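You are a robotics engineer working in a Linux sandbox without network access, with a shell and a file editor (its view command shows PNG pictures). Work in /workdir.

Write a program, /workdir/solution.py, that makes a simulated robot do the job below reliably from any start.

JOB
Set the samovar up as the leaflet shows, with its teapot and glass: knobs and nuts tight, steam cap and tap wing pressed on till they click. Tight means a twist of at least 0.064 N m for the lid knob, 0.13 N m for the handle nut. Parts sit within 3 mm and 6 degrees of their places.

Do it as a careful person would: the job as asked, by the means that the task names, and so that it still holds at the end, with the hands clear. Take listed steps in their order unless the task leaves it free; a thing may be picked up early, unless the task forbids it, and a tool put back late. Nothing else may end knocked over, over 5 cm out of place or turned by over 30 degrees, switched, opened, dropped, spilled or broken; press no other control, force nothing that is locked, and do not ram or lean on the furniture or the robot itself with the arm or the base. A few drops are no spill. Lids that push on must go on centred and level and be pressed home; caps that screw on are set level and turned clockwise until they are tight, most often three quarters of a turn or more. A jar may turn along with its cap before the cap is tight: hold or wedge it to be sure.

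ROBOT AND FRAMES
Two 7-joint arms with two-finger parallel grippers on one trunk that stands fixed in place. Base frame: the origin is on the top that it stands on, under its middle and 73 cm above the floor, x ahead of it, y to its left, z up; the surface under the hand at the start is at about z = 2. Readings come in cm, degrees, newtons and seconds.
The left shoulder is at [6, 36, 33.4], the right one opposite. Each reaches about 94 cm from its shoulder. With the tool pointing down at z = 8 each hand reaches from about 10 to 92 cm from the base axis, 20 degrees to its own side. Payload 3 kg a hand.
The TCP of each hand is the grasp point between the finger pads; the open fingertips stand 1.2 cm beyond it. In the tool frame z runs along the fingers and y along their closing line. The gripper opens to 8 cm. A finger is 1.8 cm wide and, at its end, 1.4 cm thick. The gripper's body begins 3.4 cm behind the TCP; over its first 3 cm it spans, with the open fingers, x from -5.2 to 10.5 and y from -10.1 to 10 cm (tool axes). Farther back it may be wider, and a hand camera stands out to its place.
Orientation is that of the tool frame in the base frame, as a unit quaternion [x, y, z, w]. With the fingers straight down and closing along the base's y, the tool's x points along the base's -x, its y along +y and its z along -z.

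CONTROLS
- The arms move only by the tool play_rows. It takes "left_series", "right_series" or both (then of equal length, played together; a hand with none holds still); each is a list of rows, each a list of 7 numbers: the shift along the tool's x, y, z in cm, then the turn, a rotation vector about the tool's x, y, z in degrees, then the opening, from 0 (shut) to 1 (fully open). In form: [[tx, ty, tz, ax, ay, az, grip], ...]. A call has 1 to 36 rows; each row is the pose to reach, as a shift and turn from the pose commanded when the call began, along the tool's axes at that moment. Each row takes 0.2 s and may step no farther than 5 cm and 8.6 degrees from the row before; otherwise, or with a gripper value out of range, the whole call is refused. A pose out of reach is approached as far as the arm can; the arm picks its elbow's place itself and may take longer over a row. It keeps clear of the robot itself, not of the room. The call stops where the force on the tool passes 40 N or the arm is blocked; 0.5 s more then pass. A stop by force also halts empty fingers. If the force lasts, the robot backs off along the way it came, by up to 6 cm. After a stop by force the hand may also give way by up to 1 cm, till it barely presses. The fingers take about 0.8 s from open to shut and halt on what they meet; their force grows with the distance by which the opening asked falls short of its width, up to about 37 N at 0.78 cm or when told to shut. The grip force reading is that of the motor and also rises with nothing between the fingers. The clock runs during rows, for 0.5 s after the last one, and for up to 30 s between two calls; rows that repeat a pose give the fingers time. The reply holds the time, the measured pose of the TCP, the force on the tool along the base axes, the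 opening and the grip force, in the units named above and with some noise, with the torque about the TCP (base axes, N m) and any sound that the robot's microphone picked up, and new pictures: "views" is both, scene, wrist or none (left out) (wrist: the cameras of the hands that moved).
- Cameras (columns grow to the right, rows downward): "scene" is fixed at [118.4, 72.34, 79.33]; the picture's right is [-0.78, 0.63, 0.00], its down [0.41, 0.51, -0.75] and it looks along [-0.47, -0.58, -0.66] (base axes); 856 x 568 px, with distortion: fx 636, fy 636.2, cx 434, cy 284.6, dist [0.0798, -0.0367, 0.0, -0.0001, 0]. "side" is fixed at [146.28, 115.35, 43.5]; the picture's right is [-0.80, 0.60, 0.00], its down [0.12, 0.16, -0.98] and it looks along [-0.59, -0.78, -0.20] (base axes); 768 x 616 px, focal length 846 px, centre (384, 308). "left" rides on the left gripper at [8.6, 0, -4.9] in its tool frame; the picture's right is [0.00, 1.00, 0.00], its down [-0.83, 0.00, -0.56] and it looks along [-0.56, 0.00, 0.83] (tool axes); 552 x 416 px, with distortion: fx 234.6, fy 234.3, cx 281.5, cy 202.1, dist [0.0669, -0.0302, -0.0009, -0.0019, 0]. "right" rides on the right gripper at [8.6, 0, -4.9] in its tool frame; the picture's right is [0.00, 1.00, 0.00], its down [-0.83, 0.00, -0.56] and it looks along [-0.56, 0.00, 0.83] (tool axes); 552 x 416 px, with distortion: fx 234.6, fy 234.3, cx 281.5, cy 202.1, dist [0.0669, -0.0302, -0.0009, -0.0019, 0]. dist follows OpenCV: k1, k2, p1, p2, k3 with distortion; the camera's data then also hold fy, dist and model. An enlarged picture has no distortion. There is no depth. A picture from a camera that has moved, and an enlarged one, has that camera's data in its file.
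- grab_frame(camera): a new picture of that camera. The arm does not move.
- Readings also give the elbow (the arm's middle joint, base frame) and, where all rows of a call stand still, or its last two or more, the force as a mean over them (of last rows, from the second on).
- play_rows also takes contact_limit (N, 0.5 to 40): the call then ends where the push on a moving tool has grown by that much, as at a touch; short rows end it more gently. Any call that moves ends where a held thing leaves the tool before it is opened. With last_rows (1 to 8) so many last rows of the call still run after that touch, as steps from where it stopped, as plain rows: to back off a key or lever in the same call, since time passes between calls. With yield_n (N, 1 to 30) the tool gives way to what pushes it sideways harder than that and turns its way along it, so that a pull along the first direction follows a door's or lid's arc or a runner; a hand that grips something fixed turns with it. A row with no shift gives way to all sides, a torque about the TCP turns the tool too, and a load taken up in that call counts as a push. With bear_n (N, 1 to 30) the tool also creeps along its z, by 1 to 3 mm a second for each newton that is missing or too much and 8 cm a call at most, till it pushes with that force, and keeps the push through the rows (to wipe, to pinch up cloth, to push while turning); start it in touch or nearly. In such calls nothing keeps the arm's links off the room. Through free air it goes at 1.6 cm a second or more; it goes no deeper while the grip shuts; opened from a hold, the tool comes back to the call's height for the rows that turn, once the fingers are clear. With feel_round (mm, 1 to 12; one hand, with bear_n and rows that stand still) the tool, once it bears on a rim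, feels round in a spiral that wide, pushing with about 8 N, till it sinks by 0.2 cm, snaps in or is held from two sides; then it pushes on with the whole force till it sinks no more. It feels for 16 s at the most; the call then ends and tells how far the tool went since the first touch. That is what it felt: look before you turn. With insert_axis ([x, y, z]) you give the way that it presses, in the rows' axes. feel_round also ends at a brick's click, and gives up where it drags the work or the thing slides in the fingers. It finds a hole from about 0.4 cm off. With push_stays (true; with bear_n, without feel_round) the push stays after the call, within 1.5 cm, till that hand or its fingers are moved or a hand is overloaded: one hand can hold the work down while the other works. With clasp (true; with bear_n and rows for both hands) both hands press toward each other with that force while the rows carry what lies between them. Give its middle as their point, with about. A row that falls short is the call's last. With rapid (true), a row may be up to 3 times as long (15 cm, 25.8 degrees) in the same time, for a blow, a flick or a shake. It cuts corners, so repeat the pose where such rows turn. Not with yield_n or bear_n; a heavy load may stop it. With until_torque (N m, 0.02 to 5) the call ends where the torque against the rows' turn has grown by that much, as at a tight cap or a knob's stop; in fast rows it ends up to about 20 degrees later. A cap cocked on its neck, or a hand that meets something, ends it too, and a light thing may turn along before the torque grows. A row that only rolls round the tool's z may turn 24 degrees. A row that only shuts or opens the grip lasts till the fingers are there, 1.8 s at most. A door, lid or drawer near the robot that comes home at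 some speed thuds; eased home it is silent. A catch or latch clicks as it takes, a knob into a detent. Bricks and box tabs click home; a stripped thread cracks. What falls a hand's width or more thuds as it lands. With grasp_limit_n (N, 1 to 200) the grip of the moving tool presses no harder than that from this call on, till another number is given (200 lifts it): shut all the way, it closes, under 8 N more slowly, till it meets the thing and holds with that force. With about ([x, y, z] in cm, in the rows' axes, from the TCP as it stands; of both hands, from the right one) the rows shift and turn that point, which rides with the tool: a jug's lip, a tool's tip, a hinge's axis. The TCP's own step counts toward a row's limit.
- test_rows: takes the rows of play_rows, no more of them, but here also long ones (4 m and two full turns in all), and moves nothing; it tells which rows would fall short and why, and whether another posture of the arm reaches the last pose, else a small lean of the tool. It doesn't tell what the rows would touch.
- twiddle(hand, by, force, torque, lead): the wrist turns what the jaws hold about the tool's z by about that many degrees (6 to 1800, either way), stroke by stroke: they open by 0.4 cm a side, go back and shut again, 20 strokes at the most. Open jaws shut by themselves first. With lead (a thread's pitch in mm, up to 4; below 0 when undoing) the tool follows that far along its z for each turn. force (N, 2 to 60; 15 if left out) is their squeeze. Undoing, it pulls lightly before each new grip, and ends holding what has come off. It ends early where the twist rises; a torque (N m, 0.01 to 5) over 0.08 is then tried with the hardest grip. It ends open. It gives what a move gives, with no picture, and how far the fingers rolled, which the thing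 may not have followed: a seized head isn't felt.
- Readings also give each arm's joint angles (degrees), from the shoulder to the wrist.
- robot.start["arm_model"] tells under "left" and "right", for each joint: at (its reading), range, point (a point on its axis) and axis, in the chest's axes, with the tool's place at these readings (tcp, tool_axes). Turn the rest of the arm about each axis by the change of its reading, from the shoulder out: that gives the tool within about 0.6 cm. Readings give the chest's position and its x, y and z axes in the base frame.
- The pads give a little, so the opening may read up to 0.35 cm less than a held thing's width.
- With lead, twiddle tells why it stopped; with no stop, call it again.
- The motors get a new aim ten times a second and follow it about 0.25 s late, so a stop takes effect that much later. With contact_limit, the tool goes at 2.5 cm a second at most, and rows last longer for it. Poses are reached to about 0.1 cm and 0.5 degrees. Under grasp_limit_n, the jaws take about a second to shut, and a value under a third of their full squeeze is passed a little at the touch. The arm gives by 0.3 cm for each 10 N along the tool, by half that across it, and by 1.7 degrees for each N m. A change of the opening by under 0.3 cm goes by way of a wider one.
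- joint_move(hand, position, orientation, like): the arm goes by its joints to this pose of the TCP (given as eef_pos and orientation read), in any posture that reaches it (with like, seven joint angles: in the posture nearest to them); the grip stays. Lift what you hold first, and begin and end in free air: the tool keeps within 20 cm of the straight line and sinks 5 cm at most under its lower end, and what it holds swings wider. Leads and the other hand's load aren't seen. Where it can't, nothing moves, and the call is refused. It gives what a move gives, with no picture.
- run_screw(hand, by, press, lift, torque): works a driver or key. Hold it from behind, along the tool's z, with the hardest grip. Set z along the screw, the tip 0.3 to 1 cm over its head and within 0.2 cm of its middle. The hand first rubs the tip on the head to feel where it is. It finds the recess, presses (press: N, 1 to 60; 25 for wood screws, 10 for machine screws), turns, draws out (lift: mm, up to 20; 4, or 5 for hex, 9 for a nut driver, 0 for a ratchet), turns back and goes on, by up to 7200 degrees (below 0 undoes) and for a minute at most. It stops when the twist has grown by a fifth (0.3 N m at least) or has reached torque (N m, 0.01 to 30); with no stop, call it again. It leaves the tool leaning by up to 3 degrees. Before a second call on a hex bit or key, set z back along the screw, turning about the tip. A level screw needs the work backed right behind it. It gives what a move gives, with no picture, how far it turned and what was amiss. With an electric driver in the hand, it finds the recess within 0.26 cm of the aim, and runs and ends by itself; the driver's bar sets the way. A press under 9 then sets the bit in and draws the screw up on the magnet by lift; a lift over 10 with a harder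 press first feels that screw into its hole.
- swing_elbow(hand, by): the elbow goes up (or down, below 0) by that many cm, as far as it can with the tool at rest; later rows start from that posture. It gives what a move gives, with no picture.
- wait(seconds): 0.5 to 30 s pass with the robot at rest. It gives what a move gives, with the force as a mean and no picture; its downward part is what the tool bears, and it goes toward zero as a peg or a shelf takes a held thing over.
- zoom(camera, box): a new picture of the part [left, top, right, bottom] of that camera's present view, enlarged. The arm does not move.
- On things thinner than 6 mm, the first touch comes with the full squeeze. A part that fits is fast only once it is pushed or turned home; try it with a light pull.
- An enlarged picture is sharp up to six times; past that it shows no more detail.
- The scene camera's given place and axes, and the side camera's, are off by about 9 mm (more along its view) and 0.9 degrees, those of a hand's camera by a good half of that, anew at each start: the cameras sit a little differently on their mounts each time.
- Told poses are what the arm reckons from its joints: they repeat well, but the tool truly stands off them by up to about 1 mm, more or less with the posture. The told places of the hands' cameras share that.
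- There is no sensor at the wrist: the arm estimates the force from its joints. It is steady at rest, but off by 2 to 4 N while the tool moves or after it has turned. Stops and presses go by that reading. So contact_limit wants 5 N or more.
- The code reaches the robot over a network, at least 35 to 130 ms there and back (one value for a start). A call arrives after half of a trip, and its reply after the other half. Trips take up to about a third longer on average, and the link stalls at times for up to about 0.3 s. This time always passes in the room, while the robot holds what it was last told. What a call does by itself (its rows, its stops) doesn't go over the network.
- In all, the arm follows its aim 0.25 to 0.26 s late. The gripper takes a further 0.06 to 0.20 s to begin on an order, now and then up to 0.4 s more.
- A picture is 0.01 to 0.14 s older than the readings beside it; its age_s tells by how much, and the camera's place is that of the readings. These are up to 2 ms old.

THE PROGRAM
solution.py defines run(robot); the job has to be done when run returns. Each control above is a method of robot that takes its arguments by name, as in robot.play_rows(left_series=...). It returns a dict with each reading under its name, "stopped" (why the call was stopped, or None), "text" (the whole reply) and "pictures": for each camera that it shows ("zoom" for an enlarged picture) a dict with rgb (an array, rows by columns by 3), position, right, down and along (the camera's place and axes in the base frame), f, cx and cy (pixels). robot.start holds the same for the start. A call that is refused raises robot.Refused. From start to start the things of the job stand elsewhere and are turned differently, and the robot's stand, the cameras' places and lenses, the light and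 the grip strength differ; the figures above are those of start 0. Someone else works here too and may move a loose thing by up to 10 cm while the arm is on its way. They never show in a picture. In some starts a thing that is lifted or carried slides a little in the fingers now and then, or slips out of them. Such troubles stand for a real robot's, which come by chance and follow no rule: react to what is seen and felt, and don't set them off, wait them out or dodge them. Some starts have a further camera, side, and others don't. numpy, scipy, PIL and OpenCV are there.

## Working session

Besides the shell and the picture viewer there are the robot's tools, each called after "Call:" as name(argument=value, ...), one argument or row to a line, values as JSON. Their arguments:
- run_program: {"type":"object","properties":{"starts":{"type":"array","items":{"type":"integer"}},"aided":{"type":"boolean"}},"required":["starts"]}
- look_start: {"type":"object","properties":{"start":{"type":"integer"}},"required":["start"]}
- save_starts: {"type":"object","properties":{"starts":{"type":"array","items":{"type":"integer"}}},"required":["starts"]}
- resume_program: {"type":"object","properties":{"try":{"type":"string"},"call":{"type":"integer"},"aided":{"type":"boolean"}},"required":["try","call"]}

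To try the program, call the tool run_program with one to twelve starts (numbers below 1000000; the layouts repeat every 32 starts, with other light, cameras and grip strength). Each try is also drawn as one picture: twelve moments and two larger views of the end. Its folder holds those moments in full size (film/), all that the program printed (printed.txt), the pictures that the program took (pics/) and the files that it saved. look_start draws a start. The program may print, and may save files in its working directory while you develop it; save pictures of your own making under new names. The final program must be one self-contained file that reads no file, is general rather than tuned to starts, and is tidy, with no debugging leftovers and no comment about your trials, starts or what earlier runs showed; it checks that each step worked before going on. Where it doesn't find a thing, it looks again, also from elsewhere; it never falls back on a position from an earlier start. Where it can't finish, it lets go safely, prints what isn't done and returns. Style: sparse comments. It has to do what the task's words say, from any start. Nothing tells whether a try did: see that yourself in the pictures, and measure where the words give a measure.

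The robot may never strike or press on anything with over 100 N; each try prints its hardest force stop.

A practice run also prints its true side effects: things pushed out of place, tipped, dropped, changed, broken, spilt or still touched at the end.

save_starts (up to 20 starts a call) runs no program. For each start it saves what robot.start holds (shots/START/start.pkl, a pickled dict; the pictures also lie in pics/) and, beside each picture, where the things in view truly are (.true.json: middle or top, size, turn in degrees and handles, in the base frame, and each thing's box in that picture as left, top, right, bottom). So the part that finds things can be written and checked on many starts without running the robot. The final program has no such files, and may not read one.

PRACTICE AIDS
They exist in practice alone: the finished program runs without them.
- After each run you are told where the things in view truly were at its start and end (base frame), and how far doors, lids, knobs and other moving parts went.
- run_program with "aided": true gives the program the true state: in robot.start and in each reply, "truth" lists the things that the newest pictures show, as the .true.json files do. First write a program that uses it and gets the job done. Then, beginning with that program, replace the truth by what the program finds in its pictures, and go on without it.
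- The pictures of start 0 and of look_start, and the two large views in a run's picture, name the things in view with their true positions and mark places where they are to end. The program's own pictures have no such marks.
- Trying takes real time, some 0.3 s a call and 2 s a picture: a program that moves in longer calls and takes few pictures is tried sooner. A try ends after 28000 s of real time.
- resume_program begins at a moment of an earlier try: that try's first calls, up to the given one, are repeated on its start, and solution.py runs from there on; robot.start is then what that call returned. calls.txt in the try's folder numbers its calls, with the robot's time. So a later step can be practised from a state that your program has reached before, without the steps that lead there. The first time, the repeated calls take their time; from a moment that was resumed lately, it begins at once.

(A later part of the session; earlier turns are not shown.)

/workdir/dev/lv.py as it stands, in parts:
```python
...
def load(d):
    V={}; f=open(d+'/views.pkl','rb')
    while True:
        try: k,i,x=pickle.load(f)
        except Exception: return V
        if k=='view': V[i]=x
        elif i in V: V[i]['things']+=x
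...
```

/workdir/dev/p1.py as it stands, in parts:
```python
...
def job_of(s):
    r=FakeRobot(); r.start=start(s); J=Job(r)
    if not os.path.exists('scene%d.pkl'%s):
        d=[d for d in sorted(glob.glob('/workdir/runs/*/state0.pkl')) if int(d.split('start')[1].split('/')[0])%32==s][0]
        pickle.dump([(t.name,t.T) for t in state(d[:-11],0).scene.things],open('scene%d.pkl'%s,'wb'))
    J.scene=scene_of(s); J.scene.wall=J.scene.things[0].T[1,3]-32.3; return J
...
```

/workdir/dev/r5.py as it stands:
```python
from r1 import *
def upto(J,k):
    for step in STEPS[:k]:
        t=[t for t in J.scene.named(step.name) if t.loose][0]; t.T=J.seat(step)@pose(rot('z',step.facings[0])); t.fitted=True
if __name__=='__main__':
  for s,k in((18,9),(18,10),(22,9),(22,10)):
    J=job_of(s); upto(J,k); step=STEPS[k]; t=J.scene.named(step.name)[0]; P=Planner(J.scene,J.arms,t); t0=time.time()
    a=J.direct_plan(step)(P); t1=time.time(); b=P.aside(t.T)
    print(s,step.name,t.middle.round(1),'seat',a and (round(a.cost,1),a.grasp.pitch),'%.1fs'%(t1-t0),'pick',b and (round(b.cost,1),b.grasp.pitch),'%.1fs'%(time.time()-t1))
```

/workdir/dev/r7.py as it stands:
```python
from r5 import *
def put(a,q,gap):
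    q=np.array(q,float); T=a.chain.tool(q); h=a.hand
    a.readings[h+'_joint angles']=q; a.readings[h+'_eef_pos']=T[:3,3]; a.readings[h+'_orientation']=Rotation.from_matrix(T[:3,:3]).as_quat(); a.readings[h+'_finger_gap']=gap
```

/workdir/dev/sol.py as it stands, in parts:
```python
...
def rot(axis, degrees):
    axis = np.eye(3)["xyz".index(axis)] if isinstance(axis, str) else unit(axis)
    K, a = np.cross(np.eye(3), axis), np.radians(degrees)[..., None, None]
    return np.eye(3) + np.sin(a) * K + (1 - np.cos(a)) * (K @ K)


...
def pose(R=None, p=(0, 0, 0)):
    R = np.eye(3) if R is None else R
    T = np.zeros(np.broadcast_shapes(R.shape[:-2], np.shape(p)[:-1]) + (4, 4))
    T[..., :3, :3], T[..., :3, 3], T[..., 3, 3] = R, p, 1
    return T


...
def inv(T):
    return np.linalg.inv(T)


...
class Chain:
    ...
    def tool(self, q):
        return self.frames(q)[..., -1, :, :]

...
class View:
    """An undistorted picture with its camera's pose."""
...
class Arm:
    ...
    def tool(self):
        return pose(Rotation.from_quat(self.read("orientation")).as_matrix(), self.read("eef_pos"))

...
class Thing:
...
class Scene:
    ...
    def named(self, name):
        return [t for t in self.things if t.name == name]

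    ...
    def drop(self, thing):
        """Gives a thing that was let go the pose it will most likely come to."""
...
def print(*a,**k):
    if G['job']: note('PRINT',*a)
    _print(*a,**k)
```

Call:
run_program(
  starts=[21193,28298,40006,41037,42063,43093,44119,45144,46169,47195,48221,49246],
)

```text
start 21193: the program ran to its end; ended at 1277 s after 635 calls; force stops 0; side effects: none; picture: runs/043_start21193/film.png
truly, at the start (base frame, cm): samovar body middle [68.3, 8.6, 10.4], turned -180.0 degrees; fire tube middle [72.5, -44.1, 3.9], turned 180.0 degrees; samovar lid middle [52.9, -24.0, 4.1], turned 103.0 degrees; handle grip middle [84.7, -14.7, 4.8], turned -180.0 degrees; handle grip middle [77.1, -7.9, 4.0], turned 19.0 degrees; samovar crown middle [49.0, 5.7, 3.9], turned 131.0 degrees; tap spindle middle [48.0, 35.9, 4.1], turned 37.0 degrees; small teapot middle [61.1, 39.3, 6.3], turned 180.0 degrees; tea strainer middle [50.4, 18.5, 4.2], turned 37.0 degrees; small teapot lid middle [75.9, 36.8, 4.4], turned 167.0 degrees; glass holder middle [85.5, 29.5, 4.6], turned 64.0 degrees; waisted tea glass middle [85.5, 47.4, 5.6], turned 71.0 degrees; lid knob middle [77.6, -29.3, 4.0], turned -10.0 degrees; handle nut middle [69.6, -17.1, 3.7], turned 49.0 degrees; lid knob middle [63.5, -8.9, 3.2], turned -23.0 degrees; handle nut middle [49.3, -11.8, 2.9], turned 108.0 degrees
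truly, at the end (base frame, cm): samovar body middle [68.3, 8.6, 10.4], turned 180.0 degrees; fire tube middle [68.3, 3.7, 15.3], turned -174.0 degrees; samovar lid middle [68.3, 3.6, 19.2], turned -178.0 degrees; handle grip middle [78.4, 3.6, 15.8], turned -172.0 degrees; handle grip middle [58.1, 3.7, 15.8], turned -50.0 degrees; samovar crown middle [68.3, 3.6, 23.3], turned 130.0 degrees; tap spindle middle [68.3, 13.6, 11.8], turned 96.0 degrees; small teapot middle [68.3, 3.7, 28.1], turned 179.0 degrees; tea strainer middle [68.2, 3.6, 29.8], turned 36.0 degrees; small teapot lid middle [68.1, 3.6, 32.9], turned 167.0 degrees; glass holder middle [61.5, 17.7, 4.4], turned 180.0 degrees; waisted tea glass middle [62.5, 17.7, 6.7], turned 41.0 degrees; lid knob middle [72.9, 3.8, 20.2], turned -8.0 degrees; handle nut middle [58.0, 3.7, 18.7], turned 35.0 degrees; lid knob middle [63.7, 3.5, 20.2], turned -123.0 degrees; handle nut middle [78.4, 3.6, 18.7], turned 87.0 degrees
the knob is not where it was; looking again
The samovar is set up.

start 28298: the program ran to its end; ended at 2110 s after 1138 calls; force stops 0; side effects: none; picture: runs/043_start28298/film.png
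truly, at the start (base frame, cm): samovar body middle [67.5, 6.0, 10.4], turned -91.0 degrees; fire tube middle [66.5, -43.4, 3.9], turned 178.0 degrees; samovar lid middle [53.3, -19.9, 4.2], turned 64.0 degrees; handle grip middle [86.9, -6.3, 4.0], turned -166.0 degrees; handle grip middle [79.9, -13.4, 4.8], turned 15.0 degrees; samovar crown middle [48.9, 35.4, 3.9], turned -4.0 degrees; tap spindle middle [48.7, 15.4, 4.1], turned 122.0 degrees; small teapot middle [61.1, 39.3, 6.3], turned -180.0 degrees; tea strainer middle [66.6, 18.7, 4.2], turned 160.0 degrees; small teapot lid middle [75.3, 38.6, 4.4], turned 27.0 degrees; glass holder middle [85.7, 44.5, 4.6], turned 136.0 degrees; waisted tea glass middle [66.1, 31.1, 6.4], turned -171.0 degrees; lid knob middle [54.3, -7.9, 3.2], turned -10.0 degrees; handle nut middle [84.0, -33.2, 3.7], turned -37.0 degrees; lid knob middle [87.9, -25.2, 3.2], turned -67.0 degrees; handle nut middle [87.6, 4.4, 2.9], turned 138.0 degrees
truly, at the end (base frame, cm): samovar body middle [66.6, 5.1, 10.4], turned -89.0 degrees; fire tube middle [71.6, 5.0, 15.3], turned -60.0 degrees; samovar lid middle [71.5, 5.1, 19.2], turned -89.0 degrees; handle grip middle [71.7, -5.0, 15.8], turned -103.0 degrees; handle grip middle [71.5, 15.4, 15.8], turned -116.0 degrees; samovar crown middle [71.5, 4.9, 23.3], turned -4.0 degrees; tap spindle middle [61.6, 5.0, 11.8], turned -7.0 degrees; small teapot middle [71.6, 5.0, 28.1], turned -90.0 degrees; tea strainer middle [71.6, 4.9, 29.8], turned 45.0 degrees; small teapot lid middle [71.7, 4.9, 32.9], turned 27.0 degrees; glass holder middle [57.7, -1.9, 4.4], turned -90.0 degrees; waisted tea glass middle [57.7, -0.8, 6.7], turned 180.0 degrees; lid knob middle [71.5,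 9.7, 20.2], turned -8.0 degrees; handle nut middle [71.5, 15.3, 18.7], turned -5.0 degrees; lid knob middle [71.6, 0.5, 20.2], turned 26.0 degrees; handle nut middle [71.7, -5.1, 18.7], turned 162.0 degrees
The samovar is set up.

start 40006: the program ran to its end; ended at 1265 s after 645 calls; force stops 0; side effects: none; picture: runs/043_start40006/film.png
truly, at the start (base frame, cm): samovar body middle [67.0, 5.3, 10.4], turned 90.0 degrees; fire tube middle [72.2, -37.9, 9.5], turned 84.0 degrees; samovar lid middle [57.0, -20.2, 4.2], turned 57.0 degrees; handle grip middle [62.4, -33.2, 4.8], turned -16.0 degrees; handle grip middle [76.4, -9.8, 4.0], turned 9.0 degrees; samovar crown middle [62.0, 28.8, 4.7], turned 23.0 degrees; tap spindle middle [49.9, 5.8, 4.1], turned 85.0 degrees; small teapot middle [49.2, 22.1, 5.5], turned -177.0 degrees; tea strainer middle [73.2, 21.6, 4.2], turned -2.0 degrees; small teapot lid middle [59.7, 41.7, 4.4], turned 18.0 degrees; glass holder middle [85.8, 25.1, 4.6], turned 128.0 degrees; waisted tea glass middle [75.6, 50.9, 5.6], turned -166.0 degrees; lid knob middle [70.5, -26.1, 4.0], turned -86.0 degrees; handle nut middle [77.2, -18.8, 3.7], turned -148.0 degrees; lid knob middle [72.0, -9.3, 3.2], turned 114.0 degrees; handle nut middle [83.6, -5.5, 2.9], turned 29.0 degrees
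truly, at the end (base frame, cm): samovar body middle [67.0, 5.3, 10.4], turned 90.0 degrees; fire tube middle [61.9, 5.3, 15.3], turned 83.0 degrees; samovar lid middle [61.9, 5.2, 19.2], turned 91.0 degrees; handle grip middle [62.0, -4.9, 15.8], turned -67.0 degrees; handle grip middle [61.9, 15.5, 15.8], turned 137.0 degrees; samovar crown middle [62.0, 5.2, 23.3], turned 23.0 degrees; tap spindle middle [72.0, 5.3, 11.8], turned 126.0 degrees; small teapot middle [62.1, 5.1, 28.1], turned 91.0 degrees; tea strainer middle [62.1, 5.2, 29.8], turned -2.0 degrees; small teapot lid middle [62.2, 5.2, 32.9], turned 18.0 degrees; glass holder middle [76.0, 12.2, 4.4], turned 91.0 degrees; waisted tea glass middle [76.0, 11.2, 6.7], turned 177.0 degrees; lid knob middle [62.0, 0.6, 20.2], turned -82.0 degrees; handle nut middle [62.0, -4.9, 18.7], turned -166.0 degrees; lid knob middle [61.9, 9.8, 20.2], turned -171.0 degrees; handle nut middle [62.0, 15.5, 18.7], turned 144.0 degrees
The samovar is set up.

start 41037: the program ran to its end; ended at 1527 s after 801 calls; force stops 0; side effects: none; picture: runs/043_start41037/film.png
truly, at the start (base frame, cm): samovar body middle [64.0, 0.2, 10.4], turned 92.0 degrees; fire tube middle [76.6, -20.8, 10.3], turned 73.0 degrees; samovar lid middle [60.8, -27.9, 4.2], turned 90.0 degrees; handle grip middle [49.1, -14.5, 4.0], turned 134.0 degrees; handle grip middle [64.2, -37.3, 4.8], turned -13.0 degrees; samovar crown middle [57.7, 23.5, 4.7], turned -90.0 degrees; tap spindle middle [48.3, 18.0, 4.1], turned 42.0 degrees; small teapot middle [60.0, 32.8, 6.3], turned 10.0 degrees; tea strainer middle [84.6, 29.0, 5.0], turned 42.0 degrees; small teapot lid middle [73.8, 43.3, 3.6], turned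 -135.0 degrees; glass holder middle [85.3, 38.5, 4.6], turned -37.0 degrees; waisted tea glass middle [83.0, 6.0, 5.6], turned 14.0 degrees; lid knob middle [73.3, -44.8, 3.2], turned 36.0 degrees; handle nut middle [68.0, -14.4, 2.9], turned 63.0 degrees; lid knob middle [77.3, -33.1, 4.0], turned 145.0 degrees; handle nut middle [62.1, -16.9, 2.9], turned 48.0 degrees
truly, at the end (base frame, cm): samovar body middle [64.0, 0.2, 10.4], turned 92.0 degrees; fire tube middle [58.9, 0.0, 15.3], turned 75.0 degrees; samovar lid middle [59.1, 0.0, 19.2], turned 90.0 degrees; handle grip middle [58.7, 10.2, 15.8], turned 174.0 degrees; handle grip middle [59.3, -10.1, 15.8], turned -17.0 degrees; samovar crown middle [59.0, 0.0, 23.3], turned -95.0 degrees; tap spindle middle [69.0, 0.4, 11.8], turned -165.0 degrees; small teapot middle [58.9, -0.1, 28.1], turned 95.0 degrees; tea strainer middle [58.9, 0.1, 29.8], turned 25.0 degrees; small teapot lid middle [58.9, 0.0, 32.9], turned -144.0 degrees; glass holder middle [72.8, 7.3, 4.4], turned 91.0 degrees; waisted tea glass middle [72.9, 6.3, 6.7], turned -46.0 degrees; lid knob middle [59.0, 4.6, 20.2], turned 36.0 degrees; handle nut middle [59.3, -10.2, 18.7], turned -51.0 degrees; lid knob middle [59.1, -4.6, 20.2], turned 105.0 degrees; handle nut middle [58.6, 10.2, 18.7], turned 102.0 degrees
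the knob slipped out of the fingers; looking again
the nut is not where it was; looking again
the nut slipped out of the fingers; looking again
the spindle slipped out of the fingers; looking again
The samovar is set up.

start 42063: the program ran to its end; ended at 1847 s after 884 calls; force stops 0; side effects: none; picture: runs/043_start42063/film.png
truly, at the start (base frame, cm): samovar body middle [66.0, -3.7, 10.4], turned 87.0 degrees; fire tube middle [69.2, -26.1, 10.3], turned -64.0 degrees; samovar lid middle [52.0, -32.0, 4.0], turned -125.0 degrees; handle grip middle [84.9, -10.1, 4.0], turned -95.0 degrees; handle grip middle [76.4, -36.2, 4.8], turned -93.0 degrees; samovar crown middle [52.8, 19.0, 4.6], turned -84.0 degrees; tap spindle middle [83.6, 27.4, 4.9], turned -145.0 degrees; small teapot middle [57.0, 28.6, 6.3], turned 8.0 degrees; tea strainer middle [87.1, 18.5, 4.6], turned -14.0 degrees; small teapot lid middle [78.9, 42.1, 3.6], turned -114.0 degrees; glass holder middle [88.8, 6.5, 3.8], turned 155.0 degrees; waisted tea glass middle [73.5, 8.7, 4.2], turned -8.0 degrees; lid knob middle [74.4, -18.4, 3.2], turned -74.0 degrees; handle nut middle [79.3, -45.6, 2.9], turned -13.0 degrees; lid knob middle [82.2, -29.8, 4.0], turned -74.0 degrees; handle nut middle [66.2, -18.8, 2.9], turned 175.0 degrees
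truly, at the end (base frame, cm): samovar body middle [66.0, -3.7, 10.4], turned 87.0 degrees; fire tube middle [61.0, -3.5, 15.3], turned -67.0 degrees; samovar lid middle [60.9, -3.5, 19.2], turned 88.0 degrees; handle grip middle [61.5, 6.7, 15.8], turned 71.0 degrees; handle grip middle [60.4, -13.6, 15.8], turned 153.0 degrees; samovar crown middle [61.0, -3.5, 23.3], turned 82.0 degrees; tap spindle middle [71.0, -3.9, 11.8], turned 128.0 degrees; small teapot middle [61.0, -3.6, 28.1], turned 87.0 degrees; tea strainer middle [61.0, -3.5, 29.8], turned -46.0 degrees; small teapot lid middle [61.0, -3.5, 32.9], turned -120.0 degrees; glass holder middle [75.3, 2.6, 4.4], turned 86.0 degrees; waisted tea glass middle [75.3, 1.6, 6.7], turned 147.0 degrees; lid knob middle [61.1, 1.1, 20.2], turned -58.0 degrees; handle nut middle [61.5, 6.7, 18.7], turned 66.0 degrees; lid knob middle [60.8, -8.1, 20.2], turned -125.0 degrees; handle nut middle [60.5, -13.7, 18.7], turned 160.0 degrees
the nut slipped out of the fingers; looking again
the spindle does not go onto the body; looking again
the wing slipped out of the fingers; looking again
the wing slipped out of the fingers; looking again
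the holder slipped out of the fingers; looking again
the glass slipped out of the fingers; looking again
The samovar is set up.

start 43093: the program ran to its end; ended at 1245 s after 617 calls; force stops 0; side effects: none; picture: runs/043_start43093/film.png
truly, at the start (base frame, cm): samovar body middle [65.5, 5.8, 10.4], turned 88.0 degrees; fire tube middle [62.3, -9.9, 9.5], turned -88.0 degrees; samovar lid middle [54.9, -25.2, 4.2], turned -60.0 degrees; handle grip middle [82.5, -34.1, 4.8], turned 118.0 degrees; handle grip middle [76.7, -20.3, 4.8], turned 98.0 degrees; samovar crown middle [54.8, 26.8, 4.7], turned 160.0 degrees; tap spindle middle [49.2, 19.0, 4.1], turned -118.0 degrees; small teapot middle [61.1, 39.3, 6.3], turned 180.0 degrees; tea strainer middle [65.2, 29.6, 5.0], turned -72.0 degrees; small teapot lid middle [75.6, 38.9, 4.4], turned -11.0 degrees; glass holder middle [84.1, 42.0, 4.6], turned -31.0 degrees; waisted tea glass middle [75.7, 21.7, 5.6], turned -85.0 degrees; lid knob middle [48.2, -8.4, 3.2], turned -50.0 degrees; handle nut middle [69.6, -35.2, 2.9], turned 130.0 degrees; lid knob middle [83.3, 1.1, 3.2], turned -34.0 degrees; handle nut middle [67.2, -29.7, 3.7], turned -177.0 degrees
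truly, at the end (base frame, cm): samovar body middle [65.4, 5.8, 10.4], turned 88.0 degrees; fire tube middle [60.4, 5.8, 15.3], turned -89.0 degrees; samovar lid middle [60.5, 5.9, 19.2], turned 88.0 degrees; handle grip middle [60.7, 16.0, 15.8], turned 169.0 degrees; handle grip middle [60.1, -4.3, 15.8], turned -53.0 degrees; samovar crown middle [60.4, 5.9, 23.3], turned 158.0 degrees; tap spindle middle [70.4, 5.6, 11.8], turned -131.0 degrees; small teapot middle [60.4, 5.8, 28.1], turned 88.0 degrees; tea strainer middle [60.4, 5.9, 29.8], turned -74.0 degrees; small teapot lid middle [60.3, 5.9, 32.9], turned -13.0 degrees; glass holder middle [74.6, 12.3, 4.4], turned 88.0 degrees; waisted tea glass middle [74.6, 11.3, 6.7], turned -70.0 degrees; lid knob middle [60.4, 1.3, 20.2], turned -2.0 degrees; handle nut middle [60.7, 16.1, 18.7], turned 127.0 degrees; lid knob middle [60.7, 10.5, 20.2], turned 115.0 degrees; handle nut middle [60.1, -4.3, 18.7], turned -176.0 degrees
The samovar is set up.

start 44119: the program ran to its end; ended at 1190 s after 608 calls; force stops 0; side effects: none; picture: runs/043_start44119/film.png
truly, at the start (base frame, cm): samovar body middle [67.0, 5.3, 10.4], turned 90.0 degrees; fire tube middle [82.6, -38.1, 9.5], turned -165.0 degrees; samovar lid middle [54.4, -20.3, 4.2], turned -119.0 degrees; handle grip middle [77.7, -9.2, 4.0], turned 49.0 degrees; handle grip middle [58.7, -32.1, 4.8], turned -175.0 degrees; samovar crown middle [48.0, 9.5, 3.9], turned 18.0 degrees; tap spindle middle [88.5, 29.2, 4.1], turned 176.0 degrees; small teapot middle [59.4, 36.0, 6.3], turned 60.0 degrees; tea strainer middle [86.0, 9.7, 4.2], turned 63.0 degrees; small teapot lid middle [85.3, 19.9, 3.6], turned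 133.0 degrees; glass holder middle [77.2, 34.7, 4.6], turned 165.0 degrees; waisted tea glass middle [47.2, 25.1, 5.6], turned -67.0 degrees; lid knob middle [68.1, -13.3, 4.0], turned 27.0 degrees; handle nut middle [69.9, -39.9, 2.9], turned 29.0 degrees; lid knob middle [49.4, -9.3, 3.2], turned -7.0 degrees; handle nut middle [75.9, -39.5, 2.9], turned 90.0 degrees
truly, at the end (base frame, cm): samovar body middle [67.0, 5.3, 10.4], turned 90.0 degrees; fire tube middle [62.0, 5.3, 15.3], turned -165.0 degrees; samovar lid middle [62.1, 5.3, 19.2], turned 89.0 degrees; handle grip middle [62.1, 15.5, 15.8], turned 171.0 degrees; handle grip middle [61.9, -4.8, 15.8], turned -174.0 degrees; samovar crown middle [62.0, 5.3, 23.3], turned 18.0 degrees; tap spindle middle [72.0, 5.2, 11.8], turned -24.0 degrees; small teapot middle [61.9, 5.3, 28.1], turned 90.0 degrees; tea strainer middle [61.9, 5.4, 29.8], turned 103.0 degrees; small teapot lid middle [61.9, 5.4, 32.9], turned 133.0 degrees; glass holder middle [76.1, 12.0, 4.4], turned 89.0 degrees; waisted tea glass middle [76.2, 11.0, 6.7], turned 3.0 degrees; lid knob middle [62.1, 0.7, 20.2], turned -24.0 degrees; handle nut middle [62.1, 15.5, 18.7], turned 14.0 degrees; lid knob middle [62.2, 9.9, 20.2], turned 21.0 degrees; handle nut middle [61.9, -4.9, 18.7], turned 80.0 degrees
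The samovar is set up.

start 45144: the program ran to its end; ended at 2282 s after 1156 calls; force stops 0; side effects: none; picture: runs/043_start45144/film.png
truly, at the start (base frame, cm): samovar body middle [74.9, 6.5, 10.4], turned 88.0 degrees; fire tube middle [66.8, -16.6, 10.3], turned 80.0 degrees; samovar lid middle [53.1, -20.7, 4.2], turned 133.0 degrees; handle grip middle [48.4, -7.1, 4.0], turned 114.0 degrees; handle grip middle [65.1, -37.1, 3.0], turned -15.0 degrees; samovar crown middle [48.9, 26.6, 3.9], turned 65.0 degrees; tap spindle middle [54.2, 10.2, 4.1], turned -95.0 degrees; small teapot middle [62.8, 42.7, 6.3], turned 1.0 degrees; tea strainer middle [67.3, 24.3, 5.0], turned 61.0 degrees; small teapot lid middle [73.5, 34.5, 4.4], turned -90.0 degrees; glass holder middle [85.5, 46.5, 4.2], turned 10.0 degrees; waisted tea glass middle [60.9, 18.3, 4.0], turned 173.0 degrees; lid knob middle [55.6, 4.8, 3.2], turned -128.0 degrees; handle nut middle [67.0, -30.5, 3.7], turned -105.0 degrees; lid knob middle [73.8, -39.7, 3.2], turned -40.0 degrees; handle nut middle [74.4, -9.3, 2.9], turned -117.0 degrees
truly, at the end (base frame, cm): samovar body middle [71.8, 6.4, 10.4], turned 93.0 degrees; fire tube middle [66.8, 6.2, 15.3], turned 93.0 degrees; samovar lid middle [66.9, 6.2, 19.2], turned 95.0 degrees; handle grip middle [67.3, -4.0, 15.8], turned 86.0 degrees; handle grip middle [66.3, 16.4, 15.8], turned 130.0 degrees; samovar crown middle [66.8, 6.3, 23.3], turned 68.0 degrees; tap spindle middle [76.8, 6.6, 11.8], turned -137.0 degrees; small teapot middle [66.9, 6.2, 28.1], turned 94.0 degrees; tea strainer middle [66.8, 6.2, 29.8], turned 64.0 degrees; small teapot lid middle [66.9, 6.2, 32.9], turned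 -88.0 degrees; glass holder middle [80.5, 13.8, 4.4], turned 93.0 degrees; waisted tea glass middle [80.6, 12.8, 6.7], turned -57.0 degrees; lid knob middle [66.5, 10.8, 20.2], turned 151.0 degrees; handle nut middle [67.3, -4.0, 18.7], turned -60.0 degrees; lid knob middle [67.3, 1.7, 20.2], turned -65.0 degrees; handle nut middle [66.3, 16.4, 18.7], turned -123.0 degrees
the tube slipped out of the fingers; looking again
the tube is not where it was; looking again
the knob is not where it was; looking again
the spindle slipped out of the fingers; looking again
the spindle slipped out of the fingers; looking again
The samovar is set up.

start 46169: the program ran to its end; ended at 1555 s after 777 calls; force stops 0; side effects: none; picture: runs/043_start46169/film.png
truly, at the start (base frame, cm): samovar body middle [63.2, 9.2, 10.4], turned -91.0 degrees; fire tube middle [69.2, -39.8, 9.5], turned 66.0 degrees; samovar lid middle [67.6, -18.2, 4.2], turned 163.0 degrees; handle grip middle [87.9, -25.0, 4.0], turned 132.0 degrees; handle grip middle [85.0, -18.9, 4.8], turned -20.0 degrees; samovar crown middle [47.9, 28.7, 3.9], turned -163.0 degrees; tap spindle middle [71.7, 33.4, 4.9], turned -16.0 degrees; small teapot middle [61.1, 39.3, 6.3], turned 180.0 degrees; tea strainer middle [82.2, 17.7, 4.2], turned -47.0 degrees; small teapot lid middle [83.6, 49.7, 3.6], turned 99.0 degrees; glass holder middle [83.8, 32.8, 4.6], turned -126.0 degrees; waisted tea glass middle [60.1, 28.7, 6.4], turned 126.0 degrees; lid knob middle [79.4, 2.6, 3.2], turned -121.0 degrees; handle nut middle [82.3, -26.4, 3.7], turned 32.0 degrees; lid knob middle [80.5, -5.7, 3.2], turned -101.0 degrees; handle nut middle [55.0, -7.4, 2.9], turned -137.0 degrees
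truly, at the end (base frame, cm): samovar body middle [63.2, 9.2, 10.4], turned -92.0 degrees; fire tube middle [68.1, 9.1, 15.3], turned 65.0 degrees; samovar lid middle [68.2, 9.0, 19.2], turned -92.0 degrees; handle grip middle [68.5, 19.3, 15.8], turned 60.0 degrees; handle grip middle [67.9, -1.1, 15.8], turned -121.0 degrees; samovar crown middle [68.2, 9.1, 23.3], turned -164.0 degrees; tap spindle middle [58.2, 9.3, 11.8], turned -47.0 degrees; small teapot middle [68.2, 9.2, 28.1], turned -91.0 degrees; tea strainer middle [68.2, 9.2, 29.8], turned 21.0 degrees; small teapot lid middle [68.2, 9.1, 32.9], turned 99.0 degrees; glass holder middle [54.0, 2.5, 4.4], turned -90.0 degrees; waisted tea glass middle [54.1, 3.6, 6.7], turned 53.0 degrees; lid knob middle [68.0, 4.4, 20.2], turned -113.0 degrees; handle nut middle [67.9, -1.1, 18.7], turned 19.0 degrees; lid knob middle [68.3, 13.6, 20.2], turned -132.0 degrees; handle nut middle [68.4, 19.2, 18.7], turned -152.0 degrees
the grip slipped out of the fingers; looking again
the nut slipped out of the fingers; looking again
the holder slipped out of the fingers; looking again
The samovar is set up.

start 47195: the program ran to its end; ended at 1865 s after 813 calls; force stops 0; side effects: none; picture: runs/043_start47195/film.png
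truly, at the start (base frame, cm): samovar body middle [61.6, 4.6, 10.4], turned 104.0 degrees; fire tube middle [82.7, -29.5, 10.3], turned -77.0 degrees; samovar lid middle [52.3, -18.6, 4.1], turned 1.0 degrees; handle grip middle [68.9, -25.1, 4.8], turned 96.0 degrees; handle grip middle [61.6, -10.0, 3.0], turned 176.0 degrees; samovar crown middle [47.6, 27.6, 3.9], turned 163.0 degrees; tap spindle middle [78.6, 26.1, 4.9], turned 117.0 degrees; small teapot middle [61.1, 39.3, 6.3], turned 180.0 degrees; tea strainer middle [67.6, 31.3, 5.0], turned -2.0 degrees; small teapot lid middle [84.7, 10.1, 3.6], turned 25.0 degrees; glass holder middle [78.1, 50.7, 3.8], turned 53.0 degrees; waisted tea glass middle [75.3, 36.5, 6.4], turned -95.0 degrees; lid knob middle [71.6, -43.6, 3.2], turned -100.0 degrees; handle nut middle [78.9, -12.1, 2.9], turned 0.0 degrees; lid knob middle [79.9, -2.4, 3.2], turned -46.0 degrees; handle nut middle [78.5, -37.9, 2.9], turned 89.0 degrees
truly, at the end (base frame, cm): samovar body middle [61.6, 4.6, 10.4], turned 104.0 degrees; fire tube middle [56.8, 3.4, 15.3], turned -73.0 degrees; samovar lid middle [56.9, 3.4, 19.2], turned 105.0 degrees; handle grip middle [59.3, -6.5, 15.8], turned 79.0 degrees; handle grip middle [54.3, 13.2, 15.8], turned 122.0 degrees; samovar crown middle [47.6, 27.6, 3.9], turned 163.0 degrees; tap spindle middle [66.5, 5.8, 11.8], turned 111.0 degrees; small teapot middle [61.1, 39.3, 6.3], turned 180.0 degrees; tea strainer middle [67.6, 31.3, 5.0], turned -2.0 degrees; small teapot lid middle [84.7, 10.1, 3.6], turned 25.0 degrees; glass holder middle [78.1, 50.7, 3.8], turned 53.0 degrees; waisted tea glass middle [75.3, 36.5, 6.4], turned -95.0 degrees; lid knob middle [55.7, 7.8,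 20.2], turned -167.0 degrees; handle nut middle [54.3, 13.2, 18.7], turned 50.0 degrees; lid knob middle [58.0, -1.1, 20.2], turned 73.0 degrees; handle nut middle [59.3, -6.5, 18.7], turned 76.0 degrees
the wing is not where it was; looking again
the fingers missed the wing; looking again
the wing is not where it was; looking again
Stopped: the wing could not be fitted. Not done: wing, crown, teapot, strainer, potlid, holder, glass.

start 48221: the program ran to its end; ended at 1246 s after 642 calls; force stops 0; side effects: none; picture: runs/043_start48221/film.png
truly, at the start (base frame, cm): samovar body middle [62.4, 5.4, 10.4], turned 91.0 degrees; fire tube middle [82.9, -8.7, 9.5], turned 47.0 degrees; samovar lid middle [52.5, -17.9, 4.0], turned -78.0 degrees; handle grip middle [63.4, -23.0, 4.8], turned -7.0 degrees; handle grip middle [67.0, -9.7, 4.0], turned 166.0 degrees; samovar crown middle [58.5, 31.1, 4.7], turned 75.0 degrees; tap spindle middle [72.8, 22.8, 4.1], turned -124.0 degrees; small teapot middle [67.9, 38.4, 6.3], turned 92.0 degrees; tea strainer middle [47.3, 34.4, 4.2], turned -144.0 degrees; small teapot lid middle [79.9, 30.3, 4.4], turned 1.0 degrees; glass holder middle [81.0, 10.0, 3.8], turned -147.0 degrees; waisted tea glass middle [84.5, 19.1, 3.9], turned -1.0 degrees; lid knob middle [81.7, -25.9, 4.0], turned 8.0 degrees; handle nut middle [84.2, -0.3, 2.9], turned -159.0 degrees; lid knob middle [81.5, -22.2, 4.0], turned 31.0 degrees; handle nut middle [72.9, -34.0, 3.7], turned -161.0 degrees
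truly, at the end (base frame, cm): samovar body middle [62.4, 5.4, 10.4], turned 91.0 degrees; fire tube middle [57.4, 5.3, 15.3], turned 47.0 degrees; samovar lid middle [57.5, 5.3, 19.2], turned 92.0 degrees; handle grip middle [57.6, -4.8, 15.8], turned -37.0 degrees; handle grip middle [57.3, 15.5, 15.8], turned -74.0 degrees; samovar crown middle [57.4, 5.2, 23.3], turned 76.0 degrees; tap spindle middle [67.4, 5.4, 11.8], turned -153.0 degrees; small teapot middle [57.4, 5.2, 28.1], turned 93.0 degrees; tea strainer middle [57.5, 5.2, 29.8], turned -143.0 degrees; small teapot lid middle [57.5, 5.2, 32.9], turned 2.0 degrees; glass holder middle [71.4, 12.3, 4.4], turned 91.0 degrees; waisted tea glass middle [71.4, 11.2, 6.7], turned 47.0 degrees; lid knob middle [57.4, 9.9, 20.2], turned -37.0 degrees; handle nut middle [57.3, 15.5, 18.7], turned 149.0 degrees; lid knob middle [57.7, 0.7, 20.2], turned 42.0 degrees; handle nut middle [57.5, -4.9, 18.7], turned -172.0 degrees
The samovar is set up.

start 49246: the program ran to its end; ended at 1319 s after 681 calls; force stops 0; side effects: none; picture: runs/043_start49246/film.png
truly, at the start (base frame, cm): samovar body middle [57.5, 8.2, 10.4], turned 3.0 degrees; fire tube middle [81.1, -33.3, 10.3], turned 125.0 degrees; samovar lid middle [56.8, -28.4, 4.2], turned -17.0 degrees; handle grip middle [50.1, -16.8, 4.0], turned 149.0 degrees; handle grip middle [63.9, -11.3, 4.0], turned 1.0 degrees; samovar crown middle [74.5, 9.9, 3.9], turned -80.0 degrees; tap spindle middle [83.5, 19.8, 4.1], turned 73.0 degrees; small teapot middle [61.1, 39.3, 6.3], turned 180.0 degrees; tea strainer middle [46.2, 32.3, 4.2], turned 66.0 degrees; small teapot lid middle [77.2, 21.1, 3.6], turned -100.0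 degrees; glass holder middle [83.6, 50.8, 3.8], turned -109.0 degrees; waisted tea glass middle [83.9, 36.6, 6.4], turned -50.0 degrees; lid knob middle [74.3, -29.3, 4.0], turned 33.0 degrees; handle nut middle [73.0, -5.9, 2.9], turned -10.0 degrees; lid knob middle [83.9, -6.3, 3.2], turned 95.0 degrees; handle nut middle [77.4, -9.0, 2.9], turned -3.0 degrees
truly, at the end (base frame, cm): samovar body middle [57.5, 8.2, 10.4], turned 3.0 degrees; fire tube middle [57.3, 13.2, 15.3], turned 128.0 degrees; samovar lid middle [57.2, 13.2, 19.2], turned 1.0 degrees; handle grip middle [67.4, 13.7, 15.8], turned 150.0 degrees; handle grip middle [47.1, 12.7, 15.8], turned -56.0 degrees; samovar crown middle [57.3, 13.2, 23.3], turned -77.0 degrees; tap spindle middle [57.7, 3.1, 11.8], turned -73.0 degrees; small teapot middle [57.3, 13.2, 28.1], turned 2.0 degrees; tea strainer middle [57.4, 13.3, 29.8], turned 59.0 degrees; small teapot lid middle [57.3, 13.3, 32.9], turned -7.0 degrees; glass holder middle [64.7, -0.5, 4.4], turned 3.0 degrees; waisted tea glass middle [63.7, -0.6, 6.7], turned 173.0 degrees; lid knob middle [52.6, 13.1, 20.2], turned 22.0 degrees; handle nut middle [47.1, 12.7, 18.7], turned -45.0 degrees; lid knob middle [61.8, 13.3, 20.2], turned 77.0 degrees; handle nut middle [67.4, 13.6, 18.7], turned -8.0 degrees
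the knob is not where it was; looking again
the grip has shifted in the fingers; looking again
the teapot slipped out of the fingers; looking again
the teapot slipped out of the fingers; looking again
The samovar is set up.
```

```bash
cd /workdir; cp solution.py dev/final_043.py; rm -rf src_bak043; cp -r src src_bak043; cd runs/043_start47195/pics; python -c "
import cv2,numpy as np,glob,json
fs=sorted(glob.glob('*.png'),key=lambda f:int(f.split('_')[0]))
fs=[f for f in fs if int(f.split('_')[0])>430]
print(len(fs))
ts=[]
for f in fs[:96]:
    im=cv2.resize(cv2.imread(f),(176,132),interpolation=cv2.INTER_AREA); im=(255*(im/255.)**.7).astype(np.uint8); cv2.putText(im,f.split('_')[0],(2,12),0,.45,(0,255,255),1); ts.append(im)
ts+=[0*ts[0]]*(-len(ts)%8)
cv2.imwrite('/workdir/v/a.png',np.vstack([np.hstack(ts[i:i+8]) for i in range(0,len(ts),8)]))
"
```

```text
69
```

View /workdir/v/a.png

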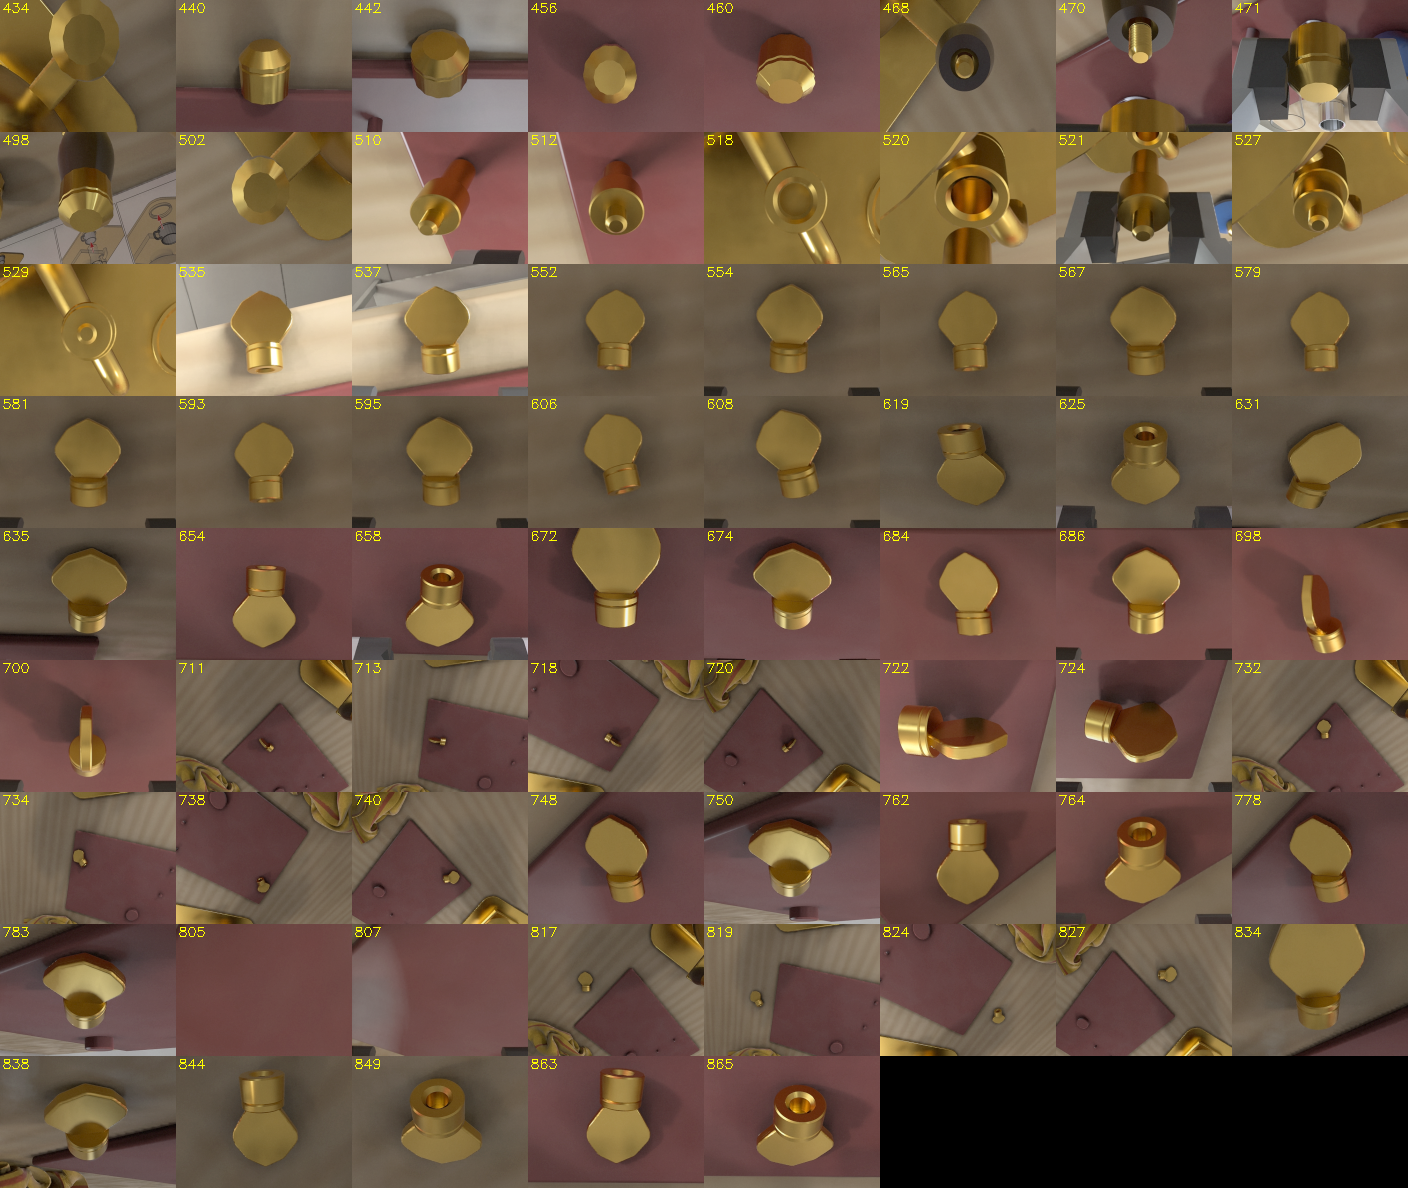

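View /workdir/runs/043_start47195/film.png

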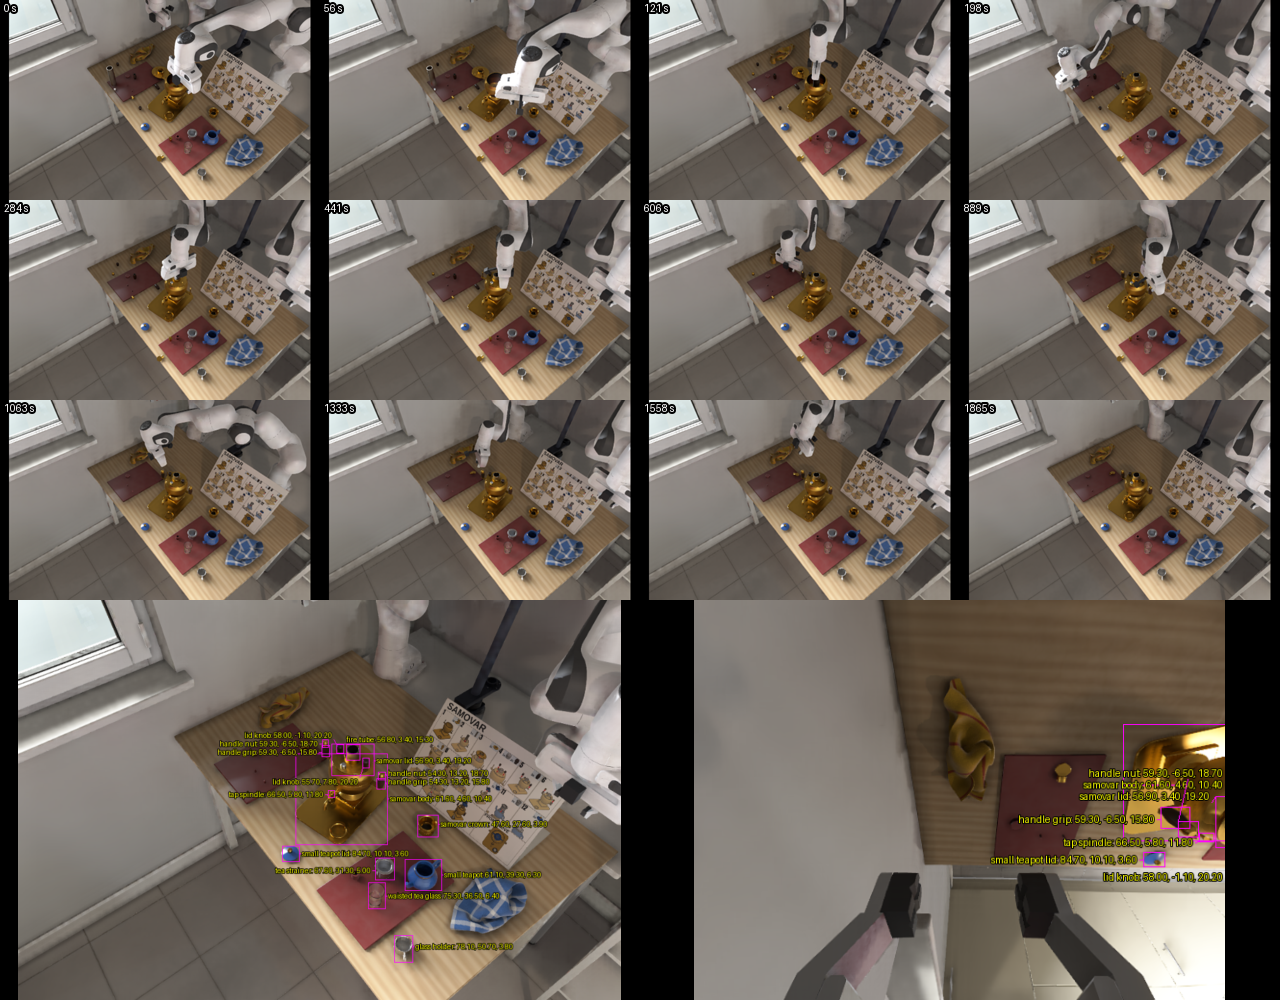

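```bash
cd /workdir/dev; grep -h "wing" ../runs/0{28_start27,36_start59}/log.txt | grep -v SCENE | cut -c1-170 | head -14; grep -h "PLAN wing stage" ../runs/0[34]*/log.txt | cut -c1-150 | head -20; cat > s7.py <<'EOF'
from r7 import *
import json
def pic(n):
    f='/workdir/runs/043_start47195/pics/%d_zoom'%n; c=json.load(open(f+'.json')); c['rgb']=cv2.imread(f+'.png')[...,::-1].copy(); return View(c)
J=job_of(27); upto(J,10); w=J.scene.named('wing')[0]; print(w.middle,w.tilt)
import pickle
st=json.load(open('/workdir/runs/043_start47195/pics/000_right.json'))
for n in (537,554,567,581,595,608,625,635,658,674,686,700,724,750,764,783,807,838,849,865):
    v=pic(n); tool=v.camera@inv(J.arms[0].mount); print(n,tool[:3,3].round(1),'z',tool[:3,2].round(2),'lean %.0f'%np.degrees(np.arctan2(tool[2,0],-tool[2,2])),'roll %.0f'%np.degrees(np.arcsin(tool[2,1])))
for t0 in (90,100,110,125):
    t=Thing('wing',pose(rot('x',t0)@rot('z',90),(50,-25,3))); J.scene.drop(t); print(t0,t.tilt,t.T[2,:3])
EOF
python s7.py
```

```text
401|589 ==== STEP 10 wing
401|589 PLAN wing stage [48.39 -23.21 3.14] t99 left cost 37.72 pitch 120 w 1.90 yaw -189 45 cpu 117
408|603 measure wing [-0.22 0.01 0.11 1.40 0.75 5.25] at [87.18 30.89 3.28] tilt 107.83 sup [0.57 0.55] [181, 94, 0] v118,119
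421|628 PLAN wing stage [56.71 -21.31 3.00] t11 right cost 16.46 pitch 67 w 1.90 yaw 44 135 cpu 119
444|661 measure wing [0.07 0.49 0.34 5.85 -2.87 7.98] at [47.85 -23.11 3.19] tilt 103.04 sup [0.46 0.56] [178, 33, 0] v120,121
444|661 PLAN wing stage [49.00 -14.60 2.95] t90 right cost 33.04 pitch -82 w 1.90 yaw 230 179 cpu 122
464|691 measure wing [-0.02 0.02 -0.03 1.92 0.80 -1.30] at [47.86 -23.07 3.18] tilt 102.15 sup [0.50 0.46] [161, 150, 0] v122,123
494|733 PLAN wing stage [49.00 -14.60 2.95] t90 left cost 33.45 pitch -105 w 1.90 yaw -128 -180 cpu 127
505|751 measure wing [0.01 0.02 0.15 -0.40 0.92 -8.97] at [47.79 -23.25 3.20] tilt 103.67 sup [0.47 0.55] [194, 198, 0] v128,129
516|770 PLAN wing stage [56.71 -21.31 3.00] t11 right cost 15.69 pitch 67 w 1.90 yaw 0 135 cpu 129
531|794 measure wing [-0.13 -0.02 0.49 2.32 5.55 -3.50] at [48.53 -14.53 3.07] tilt 95.90 sup [0.34 0.45] [109, 0, 0] v130,131
546|827 PLAN wing seat right cost 1.20 pitch -12 w 3.10 yaw 148 194 cpu 131
554|836 measure wing [-0.16 0.37 -0.00 0.00 0.00 3.38] at [57.11 -21.16 2.80] tilt 5.39 sup [0.16 0.18] [0, 0, 0] v132,133
554|836 PRINT the wing is not where it was; looking again
446|830 PLAN wing stage [66.00 -21.69 2.80] t0 right cost 8.80 pitch -30 w 1.90 yaw 82 135 cpu 83
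426|799 PLAN wing stage [47.00 -19.26 2.00] t0 left cost 6.86 pitch -7 w 1.90 yaw -71 -180 cpu 90
482|881 PLAN wing stage [66.00 -19.58 2.80] t0 left cost 7.61 pitch -22 w 1.90 yaw -63 0 cpu 79
455|845 PLAN wing stage [65.00 -20.55 2.80] t0 right cost 5.17 pitch -30 w 3.10 yaw 65 179 cpu 79
496|959 PLAN wing stage [61.00 -26.06 2.80] t0 left cost 6.62 pitch -28 w 3.10 yaw -72 -72 cpu 103
522|991 PLAN wing stage [47.00 -7.48 2.00] t0 right cost 10.45 pitch -14 w 3.04 yaw 48 183 cpu 237
485|952 PLAN wing stage [57.00 -22.68 3.94] t100 left cost 39.51 pitch -127 w 1.90 yaw -7 -90 cpu 149
501|988 PLAN wing stage [58.58 -21.65 3.00] t11 right cost 17.12 pitch 67 w 1.90 yaw 89 180 cpu 151
480|999 PLAN wing stage [66.00 -17.09 2.80] t0 left cost 7.13 pitch -28 w 3.09 yaw -72 18 cpu 97
513|1064 PLAN wing stage [60.38 -27.01 3.99] t101 right cost 6.87 pitch -28 w 4.37 yaw 114 203 cpu 115
519|1090 PLAN wing stage [61.92 -24.79 3.99] t103 right cost 9.42 pitch -21 w 4.42 yaw 119 -60 cpu 126
535|1132 PLAN wing stage [65.91 -17.76 3.99] t103 right cost 3.13 pitch 0 w 3.11 yaw 5 6 cpu 153
548|1178 PLAN wing stage [52.91 -17.76 3.19] t103 right cost 3.72 pitch 0 w 3.11 yaw 12 12 cpu 177
566|1230 PLAN wing stage [68.00 -17.09 4.33] t90 right cost 24.07 pitch -82 w 0.50 yaw 187 180 cpu 188
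587|1281 PLAN wing stage [66.29 -17.39 3.00] t11 right cost 12.05 pitch 75 w 0.50 yaw 6 -45 cpu 193
764|1514 PLAN wing stage [66.00 -20.69 2.80] t0 right cost 8.57 pitch -30 w 1.90 yaw 81 90 cpu 129
[88.894 30.617  2.609] 112.10416635902338
537 [87.9 31.   7.5] z [ 0.24 -0.05 -0.97] lean 14 roll -0
554 [ 48.3 -15.    7.6] z [-0.24  0.05 -0.97] lean 14 roll -0
567 [ 48.2 -14.9   7.5] z [-0.23  0.05 -0.97] lean 14 roll -0
581 [ 48.1 -15.    7.6] z [-0.24  0.05 -0.97] lean 14 roll -0
595 [ 48.2 -15.    7.6] z [-0.24  0.04 -0.97] lean 14 roll -1
608 [ 48.2 -14.9   7.6] z [-0.24  0.05 -0.97] lean 14 roll 0
625 [ 46.4 -14.5   7.5] z [ 0.31  0.02 -0.95] lean 18 roll -0
635 [ 46.2 -14.7   7.5] z [ 0.34  0.03 -0.94] lean -20 roll 0
658 [ 56.5 -21.6   8.2] z [ 0.36  0.01 -0.93] lean 21 roll -0
674 [ 56.5 -21.7   8.2] z [ 0.36  0.   -0.93] lean -21 roll 0
686 [ 56.6 -21.7   8.6] z [-0. -0. -1.] lean 0 roll -0
700 [ 57.  -21.7   8.5] z [ 0. -0. -1.] lean -0 roll -0
724 [ 57.2 -22.6   8.8] z [ 0.    0.21 -0.98] lean -12 roll -0
750 [ 54.6 -17.8   8. ] z [ 0.43 -0.33 -0.84] lean -33 roll 0
764 [ 55.9 -18.9   8.4] z [ 0.18 -0.14 -0.97] lean 13 roll -0
783 [ 54.5 -17.8   8. ] z [ 0.44 -0.34 -0.83] lean -34 roll 0
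807 [ 56.4 -20.9   9.6] z [ 0.14 -0.15 -0.98] lean -12 roll 0
838 [ 47.3 -21.4   7.2] z [ 0.38 -0.4  -0.83] lean -34 roll 0
849 [ 48.4 -22.6   7.7] z [-0.  0. -1.] lean -0 roll -0
865 [ 57.1 -21.6   8.5] z [ 0.  0. -1.] lean 0 roll -0
90 104.13620038398575 [ 0.969 -0.033 -0.244]
100 104.1362003839857 [ 0.969 -0.033 -0.244]
110 104.13620038398574 [ 0.969 -0.033 -0.244]
125 104.13620038398575 [ 0.969 -0.033 -0.244]
```

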